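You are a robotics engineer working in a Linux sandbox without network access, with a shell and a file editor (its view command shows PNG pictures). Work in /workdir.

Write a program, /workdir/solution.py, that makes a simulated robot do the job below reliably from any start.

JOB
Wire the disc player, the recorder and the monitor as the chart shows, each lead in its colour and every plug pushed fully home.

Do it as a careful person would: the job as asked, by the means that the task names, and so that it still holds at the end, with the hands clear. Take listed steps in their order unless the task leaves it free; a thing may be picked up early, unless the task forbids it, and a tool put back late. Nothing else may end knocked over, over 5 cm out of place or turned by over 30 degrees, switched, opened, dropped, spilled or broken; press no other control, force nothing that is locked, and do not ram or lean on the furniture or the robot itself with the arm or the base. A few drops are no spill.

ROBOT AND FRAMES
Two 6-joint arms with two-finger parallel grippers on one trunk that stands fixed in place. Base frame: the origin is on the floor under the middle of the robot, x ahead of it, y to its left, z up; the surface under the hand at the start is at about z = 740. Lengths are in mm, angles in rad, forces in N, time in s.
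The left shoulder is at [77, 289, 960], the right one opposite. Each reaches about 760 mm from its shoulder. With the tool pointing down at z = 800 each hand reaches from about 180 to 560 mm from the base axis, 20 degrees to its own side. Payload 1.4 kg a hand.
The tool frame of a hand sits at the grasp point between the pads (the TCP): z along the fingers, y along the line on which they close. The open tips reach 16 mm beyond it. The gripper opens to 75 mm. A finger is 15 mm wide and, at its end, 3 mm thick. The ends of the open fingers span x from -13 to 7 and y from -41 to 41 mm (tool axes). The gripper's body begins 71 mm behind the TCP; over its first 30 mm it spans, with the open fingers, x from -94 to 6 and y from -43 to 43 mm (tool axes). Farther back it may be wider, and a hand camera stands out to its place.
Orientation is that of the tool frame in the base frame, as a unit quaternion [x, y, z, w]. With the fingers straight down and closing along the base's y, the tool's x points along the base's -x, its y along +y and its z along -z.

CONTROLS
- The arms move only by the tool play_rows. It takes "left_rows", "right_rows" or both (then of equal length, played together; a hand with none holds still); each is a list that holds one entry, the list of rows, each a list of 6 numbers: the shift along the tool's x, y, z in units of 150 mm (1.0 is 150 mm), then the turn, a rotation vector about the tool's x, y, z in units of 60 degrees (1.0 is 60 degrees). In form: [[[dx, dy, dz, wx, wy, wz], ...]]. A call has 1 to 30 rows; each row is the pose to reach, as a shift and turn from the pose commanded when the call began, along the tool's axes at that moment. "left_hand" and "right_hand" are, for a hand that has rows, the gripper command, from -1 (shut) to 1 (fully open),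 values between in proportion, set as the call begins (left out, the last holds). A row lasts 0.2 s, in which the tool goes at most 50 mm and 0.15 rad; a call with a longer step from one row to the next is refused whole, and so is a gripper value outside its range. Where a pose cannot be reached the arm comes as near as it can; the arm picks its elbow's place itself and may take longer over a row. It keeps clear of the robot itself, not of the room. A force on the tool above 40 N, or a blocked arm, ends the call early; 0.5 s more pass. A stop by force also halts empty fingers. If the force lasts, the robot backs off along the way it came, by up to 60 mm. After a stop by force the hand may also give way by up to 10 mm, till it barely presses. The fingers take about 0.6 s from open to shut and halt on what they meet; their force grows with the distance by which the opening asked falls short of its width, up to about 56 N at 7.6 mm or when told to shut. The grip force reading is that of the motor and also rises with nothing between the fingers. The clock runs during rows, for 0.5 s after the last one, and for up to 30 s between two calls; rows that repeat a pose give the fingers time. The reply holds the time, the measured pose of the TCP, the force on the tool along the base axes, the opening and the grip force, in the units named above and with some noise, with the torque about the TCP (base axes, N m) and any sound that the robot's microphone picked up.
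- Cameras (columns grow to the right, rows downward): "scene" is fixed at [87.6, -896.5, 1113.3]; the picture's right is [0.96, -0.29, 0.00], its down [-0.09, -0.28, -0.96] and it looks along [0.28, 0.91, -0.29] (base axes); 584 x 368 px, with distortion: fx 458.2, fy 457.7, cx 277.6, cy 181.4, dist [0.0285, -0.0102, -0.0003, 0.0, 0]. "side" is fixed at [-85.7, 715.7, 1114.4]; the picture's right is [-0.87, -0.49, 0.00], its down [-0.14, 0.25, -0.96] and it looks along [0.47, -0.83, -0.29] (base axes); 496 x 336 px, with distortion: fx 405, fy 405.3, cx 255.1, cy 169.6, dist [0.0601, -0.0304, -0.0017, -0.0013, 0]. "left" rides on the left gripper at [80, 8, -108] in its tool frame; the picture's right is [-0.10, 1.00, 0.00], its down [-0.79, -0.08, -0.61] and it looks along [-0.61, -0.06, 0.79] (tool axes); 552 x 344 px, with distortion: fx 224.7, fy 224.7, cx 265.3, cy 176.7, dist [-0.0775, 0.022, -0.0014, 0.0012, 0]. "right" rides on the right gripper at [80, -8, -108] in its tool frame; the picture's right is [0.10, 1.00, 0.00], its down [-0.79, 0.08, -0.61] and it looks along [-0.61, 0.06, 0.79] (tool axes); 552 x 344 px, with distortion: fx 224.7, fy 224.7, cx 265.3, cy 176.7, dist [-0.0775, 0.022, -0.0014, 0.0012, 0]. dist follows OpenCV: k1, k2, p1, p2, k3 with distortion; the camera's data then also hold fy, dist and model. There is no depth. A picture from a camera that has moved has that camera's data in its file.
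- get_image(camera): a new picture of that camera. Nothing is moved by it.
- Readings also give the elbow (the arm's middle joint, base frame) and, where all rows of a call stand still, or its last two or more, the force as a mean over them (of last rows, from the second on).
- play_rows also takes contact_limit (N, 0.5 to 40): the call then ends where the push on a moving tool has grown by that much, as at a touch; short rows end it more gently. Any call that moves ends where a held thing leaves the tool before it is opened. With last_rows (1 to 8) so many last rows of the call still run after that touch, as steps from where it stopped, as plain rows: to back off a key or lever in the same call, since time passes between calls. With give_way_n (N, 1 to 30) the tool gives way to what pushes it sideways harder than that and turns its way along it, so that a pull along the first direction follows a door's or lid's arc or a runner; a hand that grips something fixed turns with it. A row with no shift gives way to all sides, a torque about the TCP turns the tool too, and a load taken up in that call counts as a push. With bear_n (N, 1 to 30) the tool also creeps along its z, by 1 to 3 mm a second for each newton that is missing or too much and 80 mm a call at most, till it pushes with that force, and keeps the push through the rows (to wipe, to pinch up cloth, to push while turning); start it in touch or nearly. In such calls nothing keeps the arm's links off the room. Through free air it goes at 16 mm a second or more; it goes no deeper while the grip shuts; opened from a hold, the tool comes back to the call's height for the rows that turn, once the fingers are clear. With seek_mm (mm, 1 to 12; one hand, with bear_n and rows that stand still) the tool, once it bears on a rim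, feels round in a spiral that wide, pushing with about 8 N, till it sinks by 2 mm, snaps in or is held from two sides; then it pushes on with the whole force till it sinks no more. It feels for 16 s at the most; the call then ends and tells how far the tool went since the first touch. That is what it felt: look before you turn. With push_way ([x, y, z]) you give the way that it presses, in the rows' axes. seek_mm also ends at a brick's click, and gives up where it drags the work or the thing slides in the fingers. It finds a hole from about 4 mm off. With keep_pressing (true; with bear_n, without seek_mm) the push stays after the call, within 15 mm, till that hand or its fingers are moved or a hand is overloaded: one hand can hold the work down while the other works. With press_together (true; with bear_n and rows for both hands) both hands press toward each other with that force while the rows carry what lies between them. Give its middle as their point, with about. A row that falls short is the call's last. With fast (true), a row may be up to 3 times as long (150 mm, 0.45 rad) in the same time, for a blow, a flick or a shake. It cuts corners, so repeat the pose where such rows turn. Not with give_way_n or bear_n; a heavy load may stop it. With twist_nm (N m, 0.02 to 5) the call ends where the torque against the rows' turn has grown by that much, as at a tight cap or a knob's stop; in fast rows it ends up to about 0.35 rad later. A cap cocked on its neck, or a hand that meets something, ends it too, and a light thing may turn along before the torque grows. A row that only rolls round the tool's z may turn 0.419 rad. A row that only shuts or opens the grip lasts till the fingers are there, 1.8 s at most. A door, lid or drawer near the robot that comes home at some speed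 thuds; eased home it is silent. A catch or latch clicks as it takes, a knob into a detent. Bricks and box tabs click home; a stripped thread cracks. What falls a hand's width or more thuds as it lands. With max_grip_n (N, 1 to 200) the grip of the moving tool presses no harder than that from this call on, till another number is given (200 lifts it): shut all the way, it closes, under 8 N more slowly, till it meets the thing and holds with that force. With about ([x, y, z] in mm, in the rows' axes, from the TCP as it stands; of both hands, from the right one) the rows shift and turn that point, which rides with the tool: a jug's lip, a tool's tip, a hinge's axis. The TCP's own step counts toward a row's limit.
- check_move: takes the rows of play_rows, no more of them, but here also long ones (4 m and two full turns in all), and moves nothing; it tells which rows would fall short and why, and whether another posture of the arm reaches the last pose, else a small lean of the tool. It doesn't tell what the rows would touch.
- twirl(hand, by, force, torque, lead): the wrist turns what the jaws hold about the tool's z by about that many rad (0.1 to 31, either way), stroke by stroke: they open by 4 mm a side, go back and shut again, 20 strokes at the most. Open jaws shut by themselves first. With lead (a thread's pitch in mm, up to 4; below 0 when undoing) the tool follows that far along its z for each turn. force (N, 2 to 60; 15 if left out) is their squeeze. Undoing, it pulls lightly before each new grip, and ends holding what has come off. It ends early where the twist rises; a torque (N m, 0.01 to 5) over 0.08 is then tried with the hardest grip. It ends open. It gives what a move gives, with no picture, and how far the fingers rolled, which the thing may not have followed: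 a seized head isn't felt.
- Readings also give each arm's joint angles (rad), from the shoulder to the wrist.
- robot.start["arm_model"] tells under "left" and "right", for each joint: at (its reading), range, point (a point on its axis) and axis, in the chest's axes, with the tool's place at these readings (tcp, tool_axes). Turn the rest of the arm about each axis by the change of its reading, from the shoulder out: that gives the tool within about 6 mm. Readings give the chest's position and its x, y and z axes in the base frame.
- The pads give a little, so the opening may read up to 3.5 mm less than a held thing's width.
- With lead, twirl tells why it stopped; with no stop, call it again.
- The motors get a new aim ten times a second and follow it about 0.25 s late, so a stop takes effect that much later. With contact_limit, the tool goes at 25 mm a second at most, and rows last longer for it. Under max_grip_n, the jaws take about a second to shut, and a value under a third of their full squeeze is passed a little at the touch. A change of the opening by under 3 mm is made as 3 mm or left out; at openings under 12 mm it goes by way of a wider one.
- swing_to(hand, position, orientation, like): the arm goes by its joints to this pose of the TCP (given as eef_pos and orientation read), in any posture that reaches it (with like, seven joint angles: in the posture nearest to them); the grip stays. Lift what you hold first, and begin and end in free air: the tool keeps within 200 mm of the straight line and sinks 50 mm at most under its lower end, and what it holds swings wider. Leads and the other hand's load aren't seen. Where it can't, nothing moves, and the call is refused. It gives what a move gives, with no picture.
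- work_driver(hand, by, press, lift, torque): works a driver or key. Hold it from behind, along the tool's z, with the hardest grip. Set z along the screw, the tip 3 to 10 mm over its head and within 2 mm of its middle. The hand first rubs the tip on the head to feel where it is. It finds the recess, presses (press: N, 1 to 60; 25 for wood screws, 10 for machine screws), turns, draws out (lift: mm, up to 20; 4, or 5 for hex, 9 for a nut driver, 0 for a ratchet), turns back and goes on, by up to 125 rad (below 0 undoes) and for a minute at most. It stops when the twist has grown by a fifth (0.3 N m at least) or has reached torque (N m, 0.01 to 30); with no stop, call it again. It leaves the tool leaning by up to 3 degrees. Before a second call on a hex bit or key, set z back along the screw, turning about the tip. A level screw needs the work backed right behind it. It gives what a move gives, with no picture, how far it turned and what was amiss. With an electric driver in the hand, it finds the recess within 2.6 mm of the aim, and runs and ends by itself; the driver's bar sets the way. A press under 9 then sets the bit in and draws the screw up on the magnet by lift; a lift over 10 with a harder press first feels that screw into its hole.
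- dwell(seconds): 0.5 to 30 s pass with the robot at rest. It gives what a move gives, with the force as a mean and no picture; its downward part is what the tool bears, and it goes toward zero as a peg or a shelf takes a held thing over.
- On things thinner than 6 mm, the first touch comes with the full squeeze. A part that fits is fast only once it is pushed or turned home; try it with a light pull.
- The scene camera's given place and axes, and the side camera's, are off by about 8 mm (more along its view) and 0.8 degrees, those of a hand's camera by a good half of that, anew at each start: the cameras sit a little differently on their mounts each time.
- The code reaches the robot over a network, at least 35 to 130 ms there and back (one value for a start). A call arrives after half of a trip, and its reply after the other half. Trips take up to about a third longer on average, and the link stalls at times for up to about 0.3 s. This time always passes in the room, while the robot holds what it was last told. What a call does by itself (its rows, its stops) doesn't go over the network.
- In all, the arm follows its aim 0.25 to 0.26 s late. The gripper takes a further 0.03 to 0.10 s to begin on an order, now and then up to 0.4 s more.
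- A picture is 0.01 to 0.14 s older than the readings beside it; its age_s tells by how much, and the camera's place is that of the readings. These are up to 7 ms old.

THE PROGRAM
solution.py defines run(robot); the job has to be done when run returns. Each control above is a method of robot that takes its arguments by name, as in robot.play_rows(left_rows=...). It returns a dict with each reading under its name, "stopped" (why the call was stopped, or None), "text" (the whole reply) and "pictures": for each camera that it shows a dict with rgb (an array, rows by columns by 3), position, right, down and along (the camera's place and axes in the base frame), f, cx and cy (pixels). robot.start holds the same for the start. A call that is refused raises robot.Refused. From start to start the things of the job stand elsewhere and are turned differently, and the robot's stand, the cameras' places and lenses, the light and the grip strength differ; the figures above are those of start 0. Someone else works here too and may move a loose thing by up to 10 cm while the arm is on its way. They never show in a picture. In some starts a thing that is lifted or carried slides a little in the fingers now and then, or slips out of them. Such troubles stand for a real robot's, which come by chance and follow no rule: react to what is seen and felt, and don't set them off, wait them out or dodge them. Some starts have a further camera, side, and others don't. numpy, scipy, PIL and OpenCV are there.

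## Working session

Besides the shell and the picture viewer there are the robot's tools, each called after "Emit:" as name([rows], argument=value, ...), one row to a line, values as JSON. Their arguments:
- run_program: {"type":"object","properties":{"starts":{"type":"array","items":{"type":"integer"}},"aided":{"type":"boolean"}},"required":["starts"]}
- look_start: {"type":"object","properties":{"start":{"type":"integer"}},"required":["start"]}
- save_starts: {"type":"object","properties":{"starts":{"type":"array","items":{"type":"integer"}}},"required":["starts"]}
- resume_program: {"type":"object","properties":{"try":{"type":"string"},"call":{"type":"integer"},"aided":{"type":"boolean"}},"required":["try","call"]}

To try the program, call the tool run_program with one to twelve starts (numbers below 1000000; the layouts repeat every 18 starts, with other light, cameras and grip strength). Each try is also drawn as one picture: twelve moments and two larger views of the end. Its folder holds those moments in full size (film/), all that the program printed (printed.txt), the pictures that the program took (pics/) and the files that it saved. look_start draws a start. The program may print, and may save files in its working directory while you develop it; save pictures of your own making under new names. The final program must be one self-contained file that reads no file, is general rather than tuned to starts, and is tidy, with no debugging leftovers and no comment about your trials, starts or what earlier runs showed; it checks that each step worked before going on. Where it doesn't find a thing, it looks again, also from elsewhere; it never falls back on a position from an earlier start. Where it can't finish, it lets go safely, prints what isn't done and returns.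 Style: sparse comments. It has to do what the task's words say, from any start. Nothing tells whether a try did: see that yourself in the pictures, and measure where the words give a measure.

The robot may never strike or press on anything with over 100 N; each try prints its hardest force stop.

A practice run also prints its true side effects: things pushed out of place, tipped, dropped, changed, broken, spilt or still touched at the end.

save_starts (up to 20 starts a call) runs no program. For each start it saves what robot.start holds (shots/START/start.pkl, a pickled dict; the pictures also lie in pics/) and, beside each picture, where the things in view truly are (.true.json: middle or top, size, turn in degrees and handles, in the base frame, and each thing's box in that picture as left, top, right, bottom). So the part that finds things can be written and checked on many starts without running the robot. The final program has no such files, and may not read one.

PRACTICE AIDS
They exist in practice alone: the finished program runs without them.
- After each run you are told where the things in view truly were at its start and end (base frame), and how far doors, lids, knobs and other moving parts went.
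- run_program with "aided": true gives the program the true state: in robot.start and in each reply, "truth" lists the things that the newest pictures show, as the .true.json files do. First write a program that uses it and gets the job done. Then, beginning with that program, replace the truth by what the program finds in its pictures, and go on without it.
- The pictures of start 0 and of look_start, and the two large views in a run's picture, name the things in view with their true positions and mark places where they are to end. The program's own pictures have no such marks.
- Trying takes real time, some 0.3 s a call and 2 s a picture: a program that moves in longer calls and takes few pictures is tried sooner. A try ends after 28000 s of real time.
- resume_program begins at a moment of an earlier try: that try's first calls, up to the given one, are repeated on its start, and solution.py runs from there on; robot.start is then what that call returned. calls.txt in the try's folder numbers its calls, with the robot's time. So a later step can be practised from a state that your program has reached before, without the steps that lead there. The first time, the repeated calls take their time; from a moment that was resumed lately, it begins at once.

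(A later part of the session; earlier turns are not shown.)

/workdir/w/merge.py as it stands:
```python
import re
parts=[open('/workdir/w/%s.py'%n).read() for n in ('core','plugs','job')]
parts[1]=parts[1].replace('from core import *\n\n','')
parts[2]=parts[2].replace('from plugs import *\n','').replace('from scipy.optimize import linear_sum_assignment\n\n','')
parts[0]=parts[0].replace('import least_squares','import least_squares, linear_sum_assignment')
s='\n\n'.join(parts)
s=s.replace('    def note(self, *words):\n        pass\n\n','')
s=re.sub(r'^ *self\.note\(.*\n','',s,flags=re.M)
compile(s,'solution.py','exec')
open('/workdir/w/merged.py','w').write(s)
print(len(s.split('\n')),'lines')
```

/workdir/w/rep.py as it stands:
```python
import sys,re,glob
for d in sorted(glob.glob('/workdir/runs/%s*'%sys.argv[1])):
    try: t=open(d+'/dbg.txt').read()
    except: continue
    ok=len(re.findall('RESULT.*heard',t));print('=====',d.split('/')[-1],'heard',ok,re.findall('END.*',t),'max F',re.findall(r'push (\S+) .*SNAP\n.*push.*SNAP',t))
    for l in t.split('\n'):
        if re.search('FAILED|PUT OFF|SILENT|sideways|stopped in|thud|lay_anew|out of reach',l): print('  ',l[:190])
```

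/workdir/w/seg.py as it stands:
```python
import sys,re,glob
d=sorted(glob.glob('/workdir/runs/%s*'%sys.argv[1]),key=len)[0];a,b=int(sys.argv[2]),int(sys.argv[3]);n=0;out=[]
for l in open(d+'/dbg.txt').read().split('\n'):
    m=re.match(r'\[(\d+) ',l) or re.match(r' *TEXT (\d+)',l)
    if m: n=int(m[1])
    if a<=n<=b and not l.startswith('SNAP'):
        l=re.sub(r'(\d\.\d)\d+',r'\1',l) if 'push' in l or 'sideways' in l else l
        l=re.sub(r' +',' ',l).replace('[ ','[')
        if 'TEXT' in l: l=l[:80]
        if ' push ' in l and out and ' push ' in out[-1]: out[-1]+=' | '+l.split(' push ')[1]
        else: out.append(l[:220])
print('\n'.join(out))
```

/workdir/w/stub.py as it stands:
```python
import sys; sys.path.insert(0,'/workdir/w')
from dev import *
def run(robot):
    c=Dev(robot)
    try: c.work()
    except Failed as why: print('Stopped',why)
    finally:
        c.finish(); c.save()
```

```bash
cd /workdir/w && python3 seg.py 028_start2 588 745 | cut -c1-420; echo; python3 seg.py 028_start4 60 122 | cut -c1-420;  echo; python3 seg.py 028_start4 203 245 | cut -c1-420; python3 rep.py 028_start6 | cut -c1-100
```

```text
[588 #104] seen [<black 460 -96 23° w0.64>]
[588 #104] shift [-18.4 7.3 0. ]
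[592 #105] seen [<black 459 -96 24° w0.52>]
[592 #105] fouling 0
[593 #105] move right [455. -97.8 756.5] err [5.7 4.8 3.8]
[594 #105] held [8. -2.1 9. ] 11.4
[596 #105] move right [453. -116.8 830.9] err [6.4 2.9 5.5]
[597 #106] tip None
[601 #108] offset [-10.4 0.6 1.4]
[602 #108] last [-2.6 -0.5 0.7]
[604 #108] push 3 0.0 [-1. 0.3 -0.4]  | 6 0.0 [-0.3 0.2 0.7]  | 9 0.0 [-0.5 0.5 0.5] 
[608 #108] sideways 1.5
[609 #108] push 12 0.5 [-0.6 0.7 0.8]  | 14 2.8 [0.2 0.2 1.6]  | 16 5.1 [-0.5 0.2 1.6]  | 18 7.4 [-1.3 -0.3 0.6]  | 20 9.7 [-1.4 -1.2 0.7]  | 22 12.0 [-1.6 -1. 0.8]  | 24 14.3 [-1.4 -0.7 -5. ]  | 26 16.6 [-1.4 -1. -4.8]  | 28 18.9 [-2.4 -1.1 -5.8]  | 12 0.5 [-2.3 -0.8 -3.7]  | 14 2.8 [-3. -0.4 -3.6]  | 16 5.1 [-3.9 -0.5 -4.6]  | 18 7.4 [0.8 -1.6 -1.8]  | 20 9.7 [0.3 -1.5 -1.7]  | 22 12.0 [-0.5 -2. -2.7]  | 24 14.3 [1
 TEXT 628 stopped in row 2 (right hand): the arm was blocked (hand on something 
[628 #109] push 28 18.9 [5. -1.6 -1.3]  | 12 0.5 [2.3 -1.2 -2.8]  | 14 2.8 [2.1 -1. -2.6]  | 16 5.1 [1.4 -1.7 -3. ]  | 18 7.4 [1. -1.6 -2.9]  | 20 9.7 [0.2 -1.6 -3.9]  | 22 12.0 [-0.5 -1.6 -3.9]  | 24 14.3 [-1.2 -1.9 -5.1]  | 26 16.6 [-1.8 -1.9 -5.4]  | 28 18.9 [-1.7 -2.6 -5.2]  | -3 0 [2.2 1.4 -4.3]  | -7 0 [-36.2 -7.7 -18.7] 
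[647 #112] tip None
[651 #114] offset [-10.5 -0.9 -0.9]
[652 #114] last [-5. 1.2 -2. ]
[653 #114] last [-2. -0.7 -0.7]
[655 #114] push 3 0.0 [-0.1 0.4 -0.3]  | 6 0.0 [0.4 -0.2 0.5]  | 9 0.0 [0.3 0.1 1.3] 
[659 #114] sideways 2.3
[660 #114] push 12 0.5 [-0. 0.4 1.5]  | 14 2.8 [0.2 -0.1 2.1]  | 16 5.1 [-0.9 -0.3 1.6]  | 18 7.4 [1.3 -1.1 -5.3]  | 20 9.7 [1. -1.3 -5.1]  | 22 12.0 [0.4 -1.3 -5.1]  | 24 14.3 [-0.2 -1.3 -6. ]  | 26 16.6 [-0.4 -1.1 -5.8] 
 TEXT 668 stopped in row 2 (right hand): the force on the tool passed its limit 
[668 #114] push 28 18.9 [7.1 -1.6 -6.1]  | -3 0 [-9.8 -4.9 -13.5] 
[674 #115] tip None
[678 #117] offset [-15.2 -0.9 0. ]
[679 #117] last [-4.1 0.6 1.1]
[681 #117] push 3 0.0 [2. 1.4 -0.2]  | 6 0.0 [1.1 0.9 -1.2]  | 9 0.0 [1.4 1. 0.2] 
[685 #117] sideways 2.1
[686 #117] push 12 0.5 [0.9 1.3 -0.6]  | 14 2.8 [1.7 0.5 -0.2]  | 16 5.1 [1.1 0.1 -0.2]  | 18 7.4 [0.6 0.2 -1. ]  | 20 9.7 [-0.1 0.2 -1. ]  | 22 12.0 [-0.3 -0.8 -1.8]  | 24 14.3 [-1. -0.8 -1.8]  | 26 16.6 [-1. -1. -1.7]  | 28 18.9 [-1.2 -0.8 -1.5] 
 TEXT 695 stopped in row 2 (right hand): the force on the tool passed its limit 
[697 #118] push 12 0.5 [-1.3 0.1 -0. ]  | 14 2.8 [-2.5 0.3 -1.5]  | 16 5.1 [2.2 -0.2 1.6]  | 18 7.4 [2.5 -1. 2.3]  | 20 9.7 [2. -1. 1.4]  | 22 12.0 [1.2 -1.2 0.9]  | 24 14.3 [1. -1.1 1. ]  | 26 16.6 [0.6 -1. 1.1] 
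 TEXT 705 stopped in row 2 (right hand): the arm was blocked (hand on something 
[705 #118] push 28 18.9 [4.6 -0.3 1.2]  | 12 0.5 [2.4 -0.7 -0.6]  | 14 2.8 [1.8 -1. -1.5]  | 16 5.1 [1.6 -0.9 -1.3]  | 18 7.4 [0.2 -1.1 -1.9]  | 20 9.7 [0.1 -2. -2.2]  | 22 12.0 [-0.1 -1.8 -2. ]  | 24 14.3 [1.4 -2.6 -3.1]  | 26 16.6 [1. -2.8 -2.9]  | 28 18.9 [0.5 -2.8 -3.8]  | -3 0 [-10.6 -2.9 -8.2] 
[723 #121] tip None
[727 #123] offset [-10. -0.4 0.5]
[728 #123] last [-4.3 -0.2 -0.6]
[730 #123] push 3 0.0 [0.7 -0.1 -0.2]  | 6 0.0 [0.9 -1.2 0.5]  | 9 0.0 [1. -0.9 1.8] 
[734 #123] sideways 1.3
[735 #123] push 12 0.5 [0.3 -2.2 0.5]  | 14 2.8 [0.2 -2.7 0.6]  | 16 5.1 [0.1 -2.5 0.8]  | 18 7.4 [-0.4 -2.4 -0.5]  | 20 9.7 [-0.2 -2.2 -6.1]  | -3 0 [-17.3 -5.9 -15.8] 
[742 #123] FAILED a black plug would not go in
[744 #123] move right [455. -97.8 758.3] err [0.7 -1.6 7. ]

[61 #19] seen [<yellow 326 -198 -70° w0.71>]
[61 #19] shift [0. 0. 0.]
[64 #20] seen [<yellow 326 -198 -70° w0.34>]
[64 #20] fouling 0
[66 #20] held [1.7 -0.2 11.3] 11.7
[71 #21] tip -0.25
[75 #23] offset [-11.4 -0.1 0.2]
[76 #23] last [-4.1 1. -0. ]
[78 #23] push 3 0.0 [-0.9 -0.1 -1.2]  | 6 0.0 [-1.6 -0.1 -1.2]  | 9 0.0 [-1.7 0.2 -0.5] 
[82 #23] sideways 6.8
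[86 #24] tip -0.25
[90 #26] offset [-11.3 -0.5 -0.3]
[91 #26] last [-4.4 -0.2 0.3]
[93 #26] push 3 0.0 [2.8 0.1 0.5]  | 6 0.0 [3.1 -0.5 0.5]  | 9 0.0 [3.8 -0. 1.8] 
[97 #26] sideways 1.8
[98 #26] push 12 0.0 [4.1 -0.2 2.1]  | 14 0.0 [4.3 -0.4 2.6]  | 16 2.3 [3.7 -0.4 2.2]  | 18 4.6 [3. -0.4 2.2]  | 20 6.8 [2.8 -0.3 1.9]  | 22 9.2 [2.3 -1.2 1.9]  | 24 11.5 [1.4 -1.3 1.1]  | 26 13.7 [1.5 -1.1 1.7] 
 TEXT 106 stopped in row 2 (right hand): the arm was blocked; the commanded pose
[106 #26] push 28 16.0 [6.8 -0.7 1.2]  | 12 0.0 [2.7 -0. -1.2]  | 14 0.0 [3. -0.6 -0.6]  | 16 2.3 [2.8 -0.6 -0.9]  | 18 4.6 [2.3 -0.5 -0.8]  | 20 6.8 [1.8 -0.4 -0.9]  | 22 9.2 [1.6 -1.3 -0.9]  | 24 11.5 [0.9 -1.3 -0.9] 
 TEXT 116 stopped in row 2 (right hand): the arm was blocked; the commanded pose
[116 #27] push 26 13.7 [5. -0.3 -1.5]  | 12 0.0 [8.7 -0. -0.8] 
 TEXT 120 None ['heard: snap']
[120 #28] push 14 0.0 [9.7 0.7 -0.5] SNAP
[121 #28] RESULT (2, 'VIDEO IN') heard stall 3.8 end [11.4 0.2 -2.2]

[203 #48] seen [<black 432 48 -19° w0.67>]
[203 #48] shift [0. 0. 0.]
[206 #49] seen [<black 429 50 -24° w0.43>]
[206 #49] fouling 0
[208 #49] held [1.2 -0.1 12.2] 11.7
[214 #50] tip 1.75
[218 #52] offset [-10.7 -0.6 -1.3]
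[219 #52] last [-3.2 0. 0.3]
[221 #52] push 3 0.0 [-0.5 0.2 -0.8]  | 6 0.0 [-0.8 -0.6 -0.6]  | 9 0.0 [-0.4 -0.4 0.3] 
[225 #52] sideways 3.0
[226 #52] push 12 0.0 [-0.5 -0.3 0.2]  | 14 0.0 [0. -0.1 0.8]  | 16 2.3 [-0.5 -0.6 0.8]  | 18 4.6 [-0.7 -0.3 0.9]  | 20 6.8 [-0.7 -0.4 1.1]  | 22 9.2 [-1.4 -0.4 1.1]  | 24 11.5 [-2.1 -0.4 0.3]  | 26 13.7 [-2.5 -1.3 0.3]  | 28 16.0 [-2.3 -1. 0.8] 
 TEXT 235 stopped in row 1 (right hand): the arm was blocked; the commanded pose
[237 #53] push 12 0.0 [3.2 0.5 1.3]  | 14 0.0 [3.2 -0.1 1.6]  | 16 2.3 [2.6 -0.1 0.8]  | 18 4.6 [1.9 -0.1 0.8]  | 20 6.8 [2.3 0.1 1.1] 
 TEXT 242 None ['heard: snap']
[242 #53] push 22 9.2 [4.5 -0.3 0.4] SNAP
[243 #53] RESULT (2, 'ANT IN') heard stall -0.4 end [7.9 0.5 0.2]
===== 028_start6 heard 11 ['END t 1469 calls 641'] max F []
   [153 #41] sideways 0.15164530483170768
      TEXT 173 stopped in row 2 (left hand): the arm was blocked; the commanded pose is now the meas
   [238 #55] sideways -0.1487606441564393
   [273 #61] sideways 5.358937780731054
   [288 #64] sideways 5.861343703626437
   [302 #67] sideways 5.687992866207116
   [317 #70] sideways 5.1527144403192935
   [318 #70] FAILED a red plug would not go in
      TEXT 391 stopped in row 2 (left hand): the force on the tool passed its limit at 40 N (the rea
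      TEXT 440 stopped in row 2 (left hand): the force on the tool passed its limit at 40 N (the rea
   [470 #94] sideways 4.229040010837359
   [507 #97] RESULT (0, 'RIGHT OUT') SILENT stall 6.8 end [16.7 -2.1  2.9]
   [566 #109] sideways 4.236272971280548
```

```bash
cd /workdir/w; wc -l core.py plugs.py job.py dev.py merge.py stub.py; cat core.py
```

```text
  579 core.py
  272 plugs.py
  614 job.py
   57 dev.py
   11 merge.py
    8 stub.py
 1541 total
import itertools

import cv2
import numpy as np
from scipy.optimize import least_squares
from scipy.spatial.transform import Rotation

UP = np.array([0., 0., 1.])
JOINTS = [0, 1, 3, 4, 5, 6]


# ---------------------------------------------------------------- geometry

def turn(w):
    return cv2.Rodrigues(np.asarray(w, float))[0]


def turn_of(R):
    return Rotation.from_matrix(R).as_rotvec()


def unit(v):
    return v / np.linalg.norm(v, axis=-1, keepdims=True)


def ahead(yaw):
    return np.array([np.cos(yaw), np.sin(yaw), 0.])


def tool_axes(yaw, pitch):
    """Fingers down, swung by pitch toward the heading yaw."""
    return turn([0, 0, yaw]) @ turn([0, -pitch, 0]) @ np.diag([-1., 1., -1.])


class View:
    """A picture with its lens, the camera's pose and the mask of what the fingers leave free."""

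    def __init__(self, pic):
        self.rgb = pic['rgb'].astype(np.float32)
        self.f = np.array([pic['f'], pic.get('fy', pic['f'])])
        self.c = np.array([pic['cx'], pic['cy']])
        self.dist = np.array(pic.get('dist', np.zeros(5)), float)
        self.p = np.array(pic['position'], float)
        self.R = Rotation.from_matrix(np.array([pic['right'], pic['down'], pic['along']]).T).as_matrix()
        self.free = np.ones(self.rgb.shape[:2], np.float32)

    def pixels(self, X, pose=None):
        p, R = pose or (self.p, self.R)
        X = (X - p) @ R
        depth = np.maximum(X[..., 2], .4 * np.hypot(X[..., 0], X[..., 1]) + 1e-6)
        x, y = X[..., 0] / depth, X[..., 1] / depth
        k1, k2, p1, p2, k3 = self.dist
        r2 = x * x + y * y
        d = 1 + r2 * (k1 + r2 * (k2 + r2 * k3))
        return np.stack([x * d + 2 * p1 * x * y + p2 * (r2 + 2 * x * x),
                         y * d + 2 * p2 * x * y + p1 * (r2 + 2 * y * y)], -1) * self.f + self.c

    def sample(self, X, image=None):
        at = self.pixels(X).astype(np.float32)
        return (cv2.remap(self.rgb if image is None else image, at, None, cv2.INTER_LINEAR),
                cv2.remap(self.free, at, None, cv2.INTER_LINEAR))


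# ---------------------------------------------------------------- the front panels

INK = {'yellow': (205, 165, 35), 'white': (205, 205, 205), 'red': (185, 40, 35), 'black': (115, 130, 142)}
WORD_WIDTH = {'VIDEO': 24.5, 'AUDIO': 25.5, 'LEFT': 19.5, 'RIGHT': 24.5, 'ANT': 16.3, 'IN': 7.6, 'OUT': 16.5}
SOCKET_HEIGHT = 45.
DOTS = 2.


class Panel:
    """A drawing of a front panel: u runs right and v up from its first socket, in mm."""

    def __init__(self, name, face, ink, span, title, vent, sockets):
        self.name, self.span, self.sockets = name, span, sockets
        self.corner = np.array([span[0] - 10, 50])
        s = 8
        image = np.empty((100 * s, (span[1] - span[0] + 20) * s, 3), np.float32)
        image[:] = face

        def at(u, v):
            return int((u - self.corner[0]) * s), int((self.corner[1] - v) * s)

        def write(text, u, v, width, height):
            m = np.zeros((160, 110 * len(text)), np.uint8)
            cv2.putText(m, text, (10, 120), cv2.FONT_HERSHEY_SIMPLEX, 4, 255, 17)
            x, y, w, h = cv2.boundingRect(m)
            m = cv2.resize(m[y:y + h, x:x + w], (int(width * s), int(height * s)), interpolation=cv2.INTER_AREA)
            x, y = at(u - width / 2, v + height / 2)
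            part = image[y:y + m.shape[0], x:x + m.shape[1]]
            part += m[..., None] / 255 * (ink - part)

        self.marks = []
        for label, (u, colour) in sockets.items():
            hole = 3.1 if colour == 'black' else 2.1
            for r, shade in ((9, INK[colour]), (5, face), (hole + .8, (100, 102, 105)), (hole, (25, 25, 28))):
                cv2.circle(image, at(u, 0), int(r * s), shade, -1)
            for word, v in zip(label.split(), (22.5, 13.9)):
                write(word, u, v, WORD_WIDTH[word], 5.6)
            self.marks += [(u, 0, 11, 10.5), (u, 18, 14, 8)]
        u, v, width = title
        write(name, u, v, width, 7.4)
        self.marks += [(u + k * width / 4, v, width / 4 + 2, 6) for k in (-1, 1)]
        if vent:
            for u in vent[0] + 6 * np.arange(12) - 33:
                cv2.rectangle(image, at(u - 1.2, vent[1] + 7), at(u + 1.2, vent[1] - 7), (30, 30, 30), -1)
            self.marks += [(vent[0] + k * 27, vent[1], 13, 9) for k in (-1, 1)]
        self.image = cv2.resize(image, None, fx=DOTS / s, fy=DOTS / s, interpolation=cv2.INTER_AREA)

    def cut(self, mark, blur):
        """The drawing around a mark, and the (u, v) of its first pixel."""
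        u, v, a, b = mark
        x, y = int((u - a - self.corner[0]) * DOTS), int((self.corner[1] - v - b) * DOTS)
        part = self.image[y - 6:y + int(2 * b * DOTS) + 6, x - 6:x + int(2 * a * DOTS) + 6]
        part = cv2.GaussianBlur(part, (0, 0), blur[0] * DOTS, sigmaY=blur[1] * DOTS)[6:-6, 6:-6]
        return part, self.corner + np.array([x + .5, -y - .5]) / DOTS


PANELS = [
    Panel('DISC PLAYER', (130, 134, 140), (35, 35, 38), (-120, 114), (-79.6, -28.4, 74), (73.7, -28.7),
          {'VIDEO OUT': (0, 'yellow'), 'LEFT OUT': (40, 'white'), 'RIGHT OUT': (80, 'red')}),
    Panel('RECORDER', (32, 38, 48), (190, 190, 190), (-33, 333), (4.4, -26.6, 55), None,
          {'VIDEO IN': (0, 'yellow'), 'LEFT IN': (40, 'white'), 'RIGHT IN': (80, 'red'), 'ANT IN': (145, 'black'),
           'VIDEO OUT': (210, 'yellow'), 'AUDIO OUT': (250, 'white'), 'ANT OUT': (295, 'black')}),
    Panel('MONITOR', (175, 165, 140), (40, 38, 35), (-23, 187), (5.6, -28.3, 47), (150.4, -28.2),
          {'ANT IN': (0, 'black'), 'VIDEO IN': (41, 'yellow'), 'AUDIO IN': (80.5, 'white'),
           'VIDEO OUT': (136.5, 'yellow')}),
]


def on_panel(place, u, v):
    x, y, yaw, z = place
    u, v = np.broadcast_arrays(u, v)
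    return np.stack([x + u * np.sin(yaw), y - u * np.cos(yaw), z + v], -1)


def likeness(image, free, pattern, least=.55):
    """Normalised colour correlation over the free pixels only."""
    def corr(a, b):
        return cv2.matchTemplate(np.ascontiguousarray(a), np.ascontiguousarray(b), cv2.TM_CCORR)

    one = np.ones(pattern.shape[:2], np.float32)
    n = np.maximum(corr(free, one), 1e-3)
    image, pattern = image - image.mean((0, 1)), pattern - pattern.mean((0, 1))
    seen = image * free[..., None]
    both, a, b = corr(seen, pattern), corr((seen * image).sum(2), one), corr(free, (pattern ** 2).sum(2))
    for k in range(3):
        sa, sb = corr(seen[..., k], one), corr(free, pattern[..., k])
        both, a, b = both - sa * sb / n, a - sa * sa / n, b - sb * sb / n
    return np.where(n > least * one.size, both / np.sqrt(np.maximum(a, n) * np.maximum(b, n)), -1)


def match_marks(view, d, place, margin):
    """Rings and print of panel d, found near where place puts them: (d, u, v, pixel, score)."""
    found, m = [], int(margin * DOTS)
    for mark in PANELS[d].marks:
        u, v = mark[:2]
        px = view.pixels(on_panel(place, u + np.array([0, 1, 0]), v + np.array([0, 0, 1])))
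        scale = np.linalg.norm(px[1:] - px[0], axis=1)
        if scale.min() < .3 or (px[0] < 0).any() or (px[0] > view.free.shape[::-1]).any():
            continue
        pattern, first = PANELS[d].cut(mark, .7 / scale)
        h, w = pattern.shape[:2]
        image, free = view.sample(on_panel(place, *np.meshgrid(first[0] + np.arange(-m, w + m) / DOTS,
                                                               first[1] - np.arange(-m, h + m) / DOTS)))
        if free.mean() < .2:
            continue
        score = likeness(image, free, pattern)
        j, i = np.unravel_index(score.argmax(), score.shape)
        if not (0 < min(i, j) and max(i, j) < 2 * m) or score[j, i] < .7 or score[j - 1:j + 2, i - 1:i + 2].min() < 0:
            continue
        di, dj = ((a - c) / 2 / min(a - 2 * b + c, -1e-9) for a, b, c in (score[j, i - 1:i + 2], score[j - 1:j + 2, i]))
        pixel = view.pixels(on_panel(place, u + (i + di - m) / DOTS, v - (j + dj - m) / DOTS))
        found.append((d, u, v, pixel, score[j, i]))
    return found


def socket_candidates(view, d, z):
    """The best-looking spots for each socket of panel d anywhere in the picture: (score, u, point)."""
    U, V = np.meshgrid(np.arange(-450., 450), np.arange(90., -90, -1))
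    best = {}
    for x in (465, 510, 560, 615):
        k = (x - view.p[0]) / (520 - view.p[0])
        place = (x, view.p[1], 0, view.p[2] + (z - view.p[2]) * k)
        image, free = view.sample(on_panel(place, U, V))
        for u, _ in PANELS[d].sockets.values():
            pattern = cv2.resize(PANELS[d].cut((u, 7.5, 14, 18.5), (1, 1.2))[0], None, fx=1 / DOTS, fy=1 / DOTS)
            score = cv2.matchTemplate(image, pattern, cv2.TM_CCOEFF_NORMED)
            score *= cv2.erode(free, np.ones((15, 15)))[26:26 + score.shape[0], 14:14 + score.shape[1]]
            for _ in range(2):
                j, i = np.unravel_index(score.argmax(), score.shape)
                best.setdefault(u, []).append((score[j, i], u, on_panel(place, U[j, i] + 13.5, V[j, i] - 25.5)))
                score[max(j - 12, 0):j + 12, max(i - 12, 0):i + 12] = 0
    out = []
    for spots in best.values():
        kept = []
        for spot in sorted(spots, key=lambda s: -s[0]):
            if spot[0] > .55 and all(np.linalg.norm(view.pixels(spot[2]) - view.pixels(k[2])) > 6 for k in kept):
                kept.append(spot)
        out += kept[:2]
    return out


# ---------------------------------------------------------------- the fingers in the hand's picture

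# Tool frame, y counted from the pad's face: the outer edge on the camera's side, and the pad's far edge.
FINGER_BACK = np.array([(9, 2.55, 8.8), (9, 6.7, -14.2), (9, 12.2, -27.2), (9, 18.5, -42.2), (9, 22.3, -52.2),
                        (9, 22.6, -59.2)])
FINGER_FRONT = np.array([(-9.5, 0, 7.8), (-17.7, 0, -2.2), (-29.7, .5, -17.2), (-43.4, 1.5, -32.2)])
FINGER_TIP = np.array([9, 1, 12.4])


def finger_points(points, side, width):
    return (points + [0, width / 2, 0]) * [1, side, 1]


def fit_mount(views, mount):
    """The camera's true pose on the hand, from the outline of the fingers in (view, opening) pairs."""
    def pose(x):
        return mount[0] + x[:3], mount[1] @ turn(x[3:] / 100)

    outlines = []
    for view, width in views:
        spots = []
        for side in (-1, 1):
            for line, out in ((FINGER_BACK, side), (FINGER_FRONT, -side))[:1 + (width > 50)]:
                line = finger_points(line, side, width)
                spots += [(a + (b - a) * t, b - a, (0, out, 0)) for a, b in zip(line, line[1:])
                          for t in (.1, .3, .5, .7, .9)]
            spots += [(finger_points(FINGER_TIP, side, width), (0, 1, 0), (0, 0, 1))] * 4
        outlines.append((view, cv2.GaussianBlur(view.rgb, (0, 0), .7).max(2), *map(np.array, zip(*spots))))
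    x = np.zeros(6)
    for reach in (20, 14, 9, 6, 4, 3, 2):
        edges = []
        for view, grey, X, along, out in outlines:
            p = view.pixels(X, pose(x))
            normal = unit(view.pixels(X + unit(along), pose(x)) - p)[:, ::-1] * [1, -1]
            normal *= np.sign(((view.pixels(X + out, pose(x)) - p) * normal).sum(1))[:, None]
            s = np.arange(-reach - 1, reach + 1.01, .25)
            line = cv2.remap(grey, (p[:, None] + normal[:, None] * s[:, None]).astype(np.float32), None, cv2.INTER_LINEAR)
            rise, inside = line[:, 8:] - line[:, :-8], line[:, :-8]
            k = (rise / (inside + 5) / (1 + np.maximum(inside - 60, 0) / 10)).argmax(1)
            rise = rise * (abs(np.arange(rise.shape[1]) - k[:, None]) < 8)
            top = np.maximum(rise - .7 * rise.max(1, keepdims=True), 0) + 1e-9
            edges.append((view, X, normal, p + normal * (top @ s[4:-4] / top.sum(1))[:, None],
                          np.clip(rise.max(1) / 25, 0, 1)))

        def misfit(x):
            r = np.concatenate([((v.pixels(X, pose(x)) - e) * n).sum(1) * w for v, X, n, e, w in edges])
            c = .25 * reach
            return np.r_[np.sign(r) * c * np.sqrt(np.log1p((r / c) ** 2)) / .5, x / [4, 4, 4, .5, .5, .5]]

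        fit = least_squares(misfit, x, method='lm', diff_step=None)
        x = fit.x
    weight = np.concatenate([e[4] for e in edges])
    return pose(x), np.average(abs(fit.fun[:-6]) < 1.2 * weight, weights=weight)


def finger_mask(view, mount, width):
    mask = np.zeros(view.free.shape, np.uint8)

    def fill(points):
        cv2.fillConvexPoly(mask, cv2.convexHull(np.round(view.pixels(points, mount)).astype(np.int32)), 1)

    back = np.vstack([FINGER_TIP, FINGER_BACK, (9, 23, -72)])
    front = np.array([(0, 0, 12.4), (-9, 0, 8.8), (-27, 0, -14.2), (-39, 0, -27.2), (-52, 0, -42.2), (-65, 0, -52.2),
                      (-80, 0, -59.2), (-90, 0, -72)])
    for side in (-1, 1):
        for k in range(len(back) - 1):
            fill(finger_points(np.vstack([back[k:k + 2], back[k:k + 2] * [1, 0, 1], front[k:k + 2]]), side, width))
    fill(np.array([(x, y, z) for x in (9, -90) for y in (-50, 50) for z in (-62, -105)]))
    return 1 - cv2.dilate(mask, np.ones((3, 3))).astype(np.float32)


# ---------------------------------------------------------------- one arm

STIFFNESS = np.array([80., 80, 80, 10, 10, 10])
HAND = np.array([(x, y, z) for x in (-94, 6) for y in (-43, 43) for z in (-71, -101)]
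                + [(x, y, -108) for x in (60, 100) for y in (-35, 35)] + [(9, -35, -45), (9, 35, -45)])
STAND = np.array([180, 440, 890])  # the corner of the robot's own stand


class Arm:
    """Kinematics and joint-level control of one arm through the rows of play_rows."""

    def __init__(self, robot, side):
        self.robot, self.side, self.sign = robot, side, 1 if side == 'left' else -1
        start, model = robot.start, robot.start['arm_model'][side]
        chest, axes = np.array(start['chest position']), np.array(start['chest axes']).T
        self.zero, self.limits = np.array(model['at'])[JOINTS], np.array(model['range'])[JOINTS]
        self.points = np.array(model['point'])[JOINTS] @ axes.T + chest
        self.axes = unit(np.array(model['axis'])[JOINTS] @ axes.T)
        self.home = axes @ model['tcp'] + chest, Rotation.from_matrix(axes @ np.array(model['tool_axes']).T).as_matrix()
        self.q, self.play = self.zero.copy(), np.zeros(6)
        self.order = self.q.copy()
        self.lag = np.array([[[-1., -1, -1, -1, -1, -1], [1, 1, 1, 1, 1, 1]],
                             [[-1, -1.2, -1.6, -1, -.7, -1], [1, 1, 1, 1, 1, 1]]])  # fast and slow, each way
        self.mounts, self.mount, self.other = [], None, None
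        self.snapped = False
        self.read(start)

    def chain(self, q):
        """The tool's pose, and each joint's point and axis."""
        R, t, points, axes = np.eye(3), np.zeros(3), [], []
        for point, axis, angle in zip(self.points, self.axes, q - self.zero):
            points.append(R @ point + t)
            axes.append(R @ axis)
            R = R @ turn(axis * angle)
            t = points[-1] - R @ point
        return R @ self.home[0] + t, R @ self.home[1], np.array(points), np.array(axes)

    def jacobian(self, q, point=np.zeros(3)):
        p, R, points, axes = self.chain(q)
        return np.vstack([np.cross(axes, p + R @ point - points).T, axes.T])

    def solve(self, p, R, q, model=None):
        for _ in range(15):
            p1, R1 = (model or self.chain)(q)[:2]
            J = self.jacobian(q) * np.repeat([1, 200], 3)[:, None]
            step = np.linalg.solve(J.T @ J + np.eye(6), J.T @ np.r_[p - p1, 200 * turn_of(R @ R1.T)])
            q = q + step * min(1, .4 / (abs(step).max() + 1e-12))
            if abs(step).max() < 1e-4:
                break
        return q

    def weight(self, q):
        """The rough torque of gravity on each joint, N m."""
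        p, R, points, axes = self.chain(q)
        masses = np.array([0, 1.4, 1., .45, .4, .75])
        centres = np.array([points[0], points[1:3].mean(0), points[2:4].mean(0), points[4], points[5],
                            p + R @ [-35, 0, -90]])
        return np.array([axes[j] @ np.cross(masses[j:] @ (centres[j:] - points[j]), -9.81e-3 * UP) for j in range(6)])

    def slack(self, q):
        """How far an order must lead each joint to overcome its friction."""
        return np.array([.007, .002, .002, .013, .013, .012]) + np.array([0, .0019, .0026, .004, 0, 0]) * abs(self.weight(q))

    def told_mount(self, view, p, R):
        """The camera's pose on the hand as the robot believes it to be."""
        self.mounts.append(np.r_[(view.p - p) @ R, turn_of(R.T @ view.R)])
        mount = np.median(self.mounts, 0)
        return mount[:3], turn(mount[3:])

    def read(self, reply):
        self.width = reply[self.side + '_width']
        self.arrive(np.array(reply[self.side + '_joint angles'])[JOINTS])

    def arrive(self, q):
        self.play = np.clip(self.play + (q - self.q) / .0035, -1, 1)
        self.q = q

    def send(self, orders, opening=None):
        """Play joint orders as rows; steps that are too long are split."""
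        path = [self.order]
        for q in np.clip(orders, *(self.limits + [.01, -.01]).T):
            (p0, R0), (p1, R1) = self.chain(path[-1])[:2], self.chain(q)[:2]
            n = int(max(np.linalg.norm(p1 - p0) / 44, np.linalg.norm(turn_of(R0.T @ R1)) / .13)) + 1
            path += list(np.linspace(path[-1], q, n + 1)[1:])
        options = {} if opening is None else {self.side + '_hand': float(np.clip(opening / 37.55 - 1, -1, 1))}
        for k in range(1, len(path), 30):
            p0, R0 = self.chain(self.order)[:2]
            rows = [np.r_[(p - p0) @ R0 / 150, turn_of(R0.T @ R) * 3 / np.pi].tolist()
                    for p, R, _, _ in map(self.chain, path[k:k + 30])]
            reply = self.robot.play_rows(**{self.side + '_rows': [rows]}, **options)
            self.read(reply)
            self.snapped |= 'snap' in reply['text']
            self.order = path[k:k + 30][-1]
            if reply['stopped']:
                self.other.read(reply)
                self.order, self.other.order = self.q, self.other.q
                return False
            if 'out of reach' in reply['text']:
                self.read(self.robot.play_rows(**{self.side + '_rows': [[[0] * 6] * 3]}))
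                self.order = self.q + self.lead(self.q, self.play)
                return False
        return True

    def lead(self, q, way, slow=1):
        return np.where(way > 0, self.lag[slow, 1], self.lag[slow, 0]) * self.slack(q)

    def follow(self, path, slow, opening=None, rest=1, learn=True):
        """Go through joint positions, leading each joint by its friction, which is learnt in free air."""
        lead, way, last, orders = self.order - self.q, np.zeros(6), self.q, []
        for q in path:
            moves = abs(q - last) > 6e-4
            way[moves] = np.sign(q - last)[moves]
            last = np.where(moves, q, last)
            orders.append(q + np.where(way == 0, lead, self.lead(q, way, slow)))
        done = self.send(orders + orders[-1:] * rest, opening)
        if done and learn:
            felt = (self.order - self.q) / self.slack(self.q)
            for k, s in enumerate((-1, 1)):
                self.lag[slow, k] += .6 * (way == s) * (s * np.clip(s * felt, -.5, 2.8) - self.lag[slow, k])
        return done

    def reaches(self, p, R, model):
        """The margin, in rad, by which the arm can take this pose."""
        heading = np.arctan2(*(p - self.points[0])[1::-1]) * self.axes[0, 2]
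        q = self.solve(p, R, self.solve(p, R, np.array([heading, .6, 1.2, .4, 1.57, 0])), model)
        told, axes = self.chain(q)[:2]
        if np.linalg.norm(model(q)[0] - p) > 1 or (abs(told + HAND @ axes.T) < STAND).all(1).any():
            return -1.
        return min((q - self.limits[:, 0] - [0, 0, .45, 0, 0, 0]).min(), (self.limits[:, 1] - q).min())


# ---------------------------------------------------------------- where things truly are

class World:
    """A Kalman filter over the panels' places and the errors of both arms, fed by the hand cameras."""

    # offsets, play, sag, base tilt, mount, and what remains of the camera's pose
    ARM_SPREAD = np.r_[.025, .02, .025, .05, .05, .05, [.003] * 6, .001, .001, .002, .01, .01, .003, .012, .012,
                       [2.5] * 3, [.007] * 3, [.7] * 3, [.004] * 3]

    def __init__(self):
        self.x = np.r_[520, 280, 0, 520, 150, 0, 520, -230, 0, 740 + SOCKET_HEIGHT, np.zeros(64)]
        self.P = np.diag(np.r_[[60, 300, .2] * 3, 1.5, self.ARM_SPREAD, self.ARM_SPREAD] ** 2)
        self.known = [False] * 3
        self.seen_at = {}

    @property
    def table(self):
        return self.x[9] - SOCKET_HEIGHT

    def place(self, d, x=None):
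        x = self.x if x is None else x
        return (*x[3 * d:3 * d + 3], x[9])

    def socket(self, d, label):
        return on_panel(self.place(d), PANELS[d].sockets[label][0], 0.), ahead(self.place(d)[2])

    def clearance(self, X):
        """How far points lie in front of the row of devices."""
        corners = np.array([on_panel(self.place(d), u, 0.) for d in range(3) for u in PANELS[d].span])
        corners = corners[np.argsort(corners[:, 1])]
        beyond = np.maximum(np.maximum(corners[0, 1] - X[..., 1], X[..., 1] - corners[-1, 1]), 0)
        return np.interp(X[..., 1], corners[:, 1], corners[:, 0]) - X[..., 0] + beyond

    @staticmethod
    def part(arm):
        return slice(10, 42) if arm.side == 'left' else slice(42, 74)

    def calibrated(self, arm):
        return self.P.diagonal()[self.part(arm)][:6].max() < .03 ** 2

    def camera(self, arm, q, x=None, slopes=False):
        e = (self.x if x is None else x)[self.part(arm)]
        weight = arm.weight(q)
        p, R, points, axes = arm.chain(q + e[:6] + e[6:12] * arm.play + e[12:18] * weight)
        tilt, rest, base = turn([*e[18:20], 0]), turn(e[29:32]), arm.points[0]
        tcp = base + tilt @ (p - base) + e[26:29]
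        R = rest @ tilt @ R
        p, Rc = tcp + R @ (arm.mount[0] + e[20:23]), R @ arm.mount[1] @ turn(e[23:26])
        if not slopes:
            return p, Rc

        def about(axes, point):
            return np.vstack([np.cross(axes, p - point).T, axes.T])

        joints, zero = about(axes, points), np.zeros((3, 3))
        return (p, Rc), np.hstack([joints, joints * arm.play, joints * weight, about(np.eye(3)[:2], base),
                                   np.vstack([R, zero]), np.vstack([zero, Rc]), np.vstack([np.eye(3), zero]),
                                   about(np.eye(3), tcp)])

    def tool(self, arm, q=None):
        p, R = self.camera(arm, arm.q if q is None else q)
        R = R @ arm.mount[1].T
        return p - R @ arm.mount[0], R

    def age(self, arm, doubt=1.):
        """Forget the remainder of the last picture as the arm moves on."""
        moved = abs(arm.q - self.seen_at.get(arm.side, arm.q + 1)).max()
        self.seen_at[arm.side] = arm.q
        keep = .85 * np.exp(-moved / .15)
        k = np.arange(74)[self.part(arm)][26:]
        self.x[k] *= keep
        self.P[k] *= keep
        self.P[:, k] *= keep
        self.P[k, k] += (1 - keep ** 2) * (doubt * self.ARM_SPREAD[26:]) ** 2
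        self.P[range(9), range(9)] += np.tile([.1, .1, .0004], 3) ** 2

    def update(self, arm, view, marks, guess=None, noise=.3):
        """The state and covariance that the marks lead to, and which marks agree with it."""
        x = self.x.copy() if guess is None else guess
        d, u, v, seen, score = map(np.array, zip(*marks))
        rows = np.arange(len(d))
        for soft in (30, 10, 4, 2, 1.2, 1):
            pose, slopes = self.camera(arm, arm.q, x, True)
            yaw = x[3 * d + 2]
            X = on_panel((x[3 * d], x[3 * d + 1], yaw, x[9]), u, v)
            px = view.pixels(X, pose)
            G = np.stack([view.pixels(X + e * .01, pose) - px for e in np.eye(3)], -1) * 100
            H = np.zeros((len(d), 2, 74))
            H[rows, :, 3 * d], H[rows, :, 3 * d + 1], H[:, :, 9] = G[..., 0], G[..., 1], G[..., 2]
            H[rows, :, 3 * d + 2] = G[..., 0] * (u * np.cos(yaw))[:, None] + G[..., 1] * (u * np.sin(yaw))[:, None]
            H[:, :, self.part(arm)] = np.concatenate([-G, np.cross(G, (X - pose[0])[:, None])], -1) @ slopes
            miss = np.linalg.norm(seen - px, axis=1)
            spread = noise * np.where(v == 0, 1, 1.4) * (1 + 5 * np.maximum(.9 - score, 0))
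            H = H.reshape(-1, 74)
            S = H @ self.P @ H.T + np.diag(np.repeat(spread ** 2 * (1 + (miss / soft) ** 2) ** 2, 2))
            gain = np.linalg.solve(S, H @ self.P).T
            x = self.x + gain @ ((seen - px).ravel() + H @ (x - self.x))
        P = self.P - gain @ H @ self.P
        return x, (P + P.T) / 2, miss < 1.3

    def track(self, arm, view, panels, x=None, margins=(6,)):
        """Match the panels' marks and fit the state to them, without adopting it."""
        x, P, marks = self.x if x is None else x, self.P, []
        for margin in margins:
            view.p, view.R = self.camera(arm, arm.q, x)
            marks = [m for d in panels for m in match_marks(view, d, self.place(d, x), margin)]
            if len(marks) < 2:
                return self.x, self.P, []
            x, P, good = self.update(arm, view, marks, x.copy())
            marks = list(itertools.compress(marks, good))
        return x, P, marks

    def search(self, arm, view, d):
        """Look for panel d anywhere in the picture."""
        view.p, view.R = self.camera(arm, arm.q)
        pairs = []
        for a, b in itertools.combinations(socket_candidates(view, d, self.x[9]), 2):
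            gap = (a[2] - view.p) / (a[2] - view.p)[0] - (b[2] - view.p) / (b[2] - view.p)[0]
            if a[1] != b[1] and abs(gap[2]) < .35 * abs(gap[1]) and 400 < view.p[0] + (b[1] - a[1]) / gap[1] < 700:
                pairs.append((a[0] + b[0], (b[1] - a[1]) / gap[1],
                              [(d, s[1], 0, view.pixels(s[2]), 1) for s in (a, b)], a))
        best = None
        for _, depth, marks, a in sorted(pairs, key=lambda p: -p[0])[:6]:
            x = self.x.copy()
            spot = view.p + (a[2] - view.p) / (a[2] - view.p)[0] * depth
            x[3 * d:3 * d + 3] = spot[0], spot[1] + a[1], 0
            eye = view.p, view.R
            x = self.update(arm, view, marks, x, 1.)[0]
            x, P, marks = self.track(arm, view, [d], x, (10, 6, 3))
            view.p, view.R = eye
            worth = sum(m[4] > .8 for m in marks)
            if worth >= 6 and (best is None or worth > best[0]):
                best = worth, x, P
        if best:
            _, self.x, self.P = best
            self.known[d] = True

    def loosen(self, d, by):
        """Allow for device d having slid."""
        k = np.arange(3 * d, 3 * d + 3)
        self.P[k, k] += (by * np.array([1, .5, .003])) ** 2

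    def recover(self, arm, view, d):
        """Find panel d again after it has slid."""
        before, best = self.P.copy(), (None, None, [])
        self.loosen(d, 30)
        for shift in ((0, 0), (-30, 0), (30, 0), (0, 20), (0, -20)):
            x = self.x.copy()
            x[3 * d:3 * d + 2] += shift
            best = max(best, self.track(arm, view, [d], x, (22, 8, 3)), key=lambda fit: len(fit[2]))
        self.P = before
        if len(best[2]) >= 5:
            self.x, self.P, view.marks = best
        view.p, view.R = self.camera(arm, arm.q)
        return len(best[2]) >= 5

    def observe(self, arm, view, doubt=1., search=False):
        """Take in a hand picture; afterwards the view has its true pose and the marks that were seen."""
        self.age(arm, doubt)
        view.marks = []
        panels = [d for d in range(3) if self.known[d]]
        if search and not self.calibrated(arm):
            for d in (1, 0, 2):
                self.search(arm, view, d)
        else:
            x, P, marks = self.track(arm, view, panels, margins=(12, 4) if search or doubt > 1 else (5,))
            if len(marks) >= 2:
                self.x, self.P = x, P
            for d in range(3):
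                if search and not self.known[d]:
                    self.search(arm, view, d)
            view.marks = marks
        view.p, view.R = self.camera(arm, arm.q)
```

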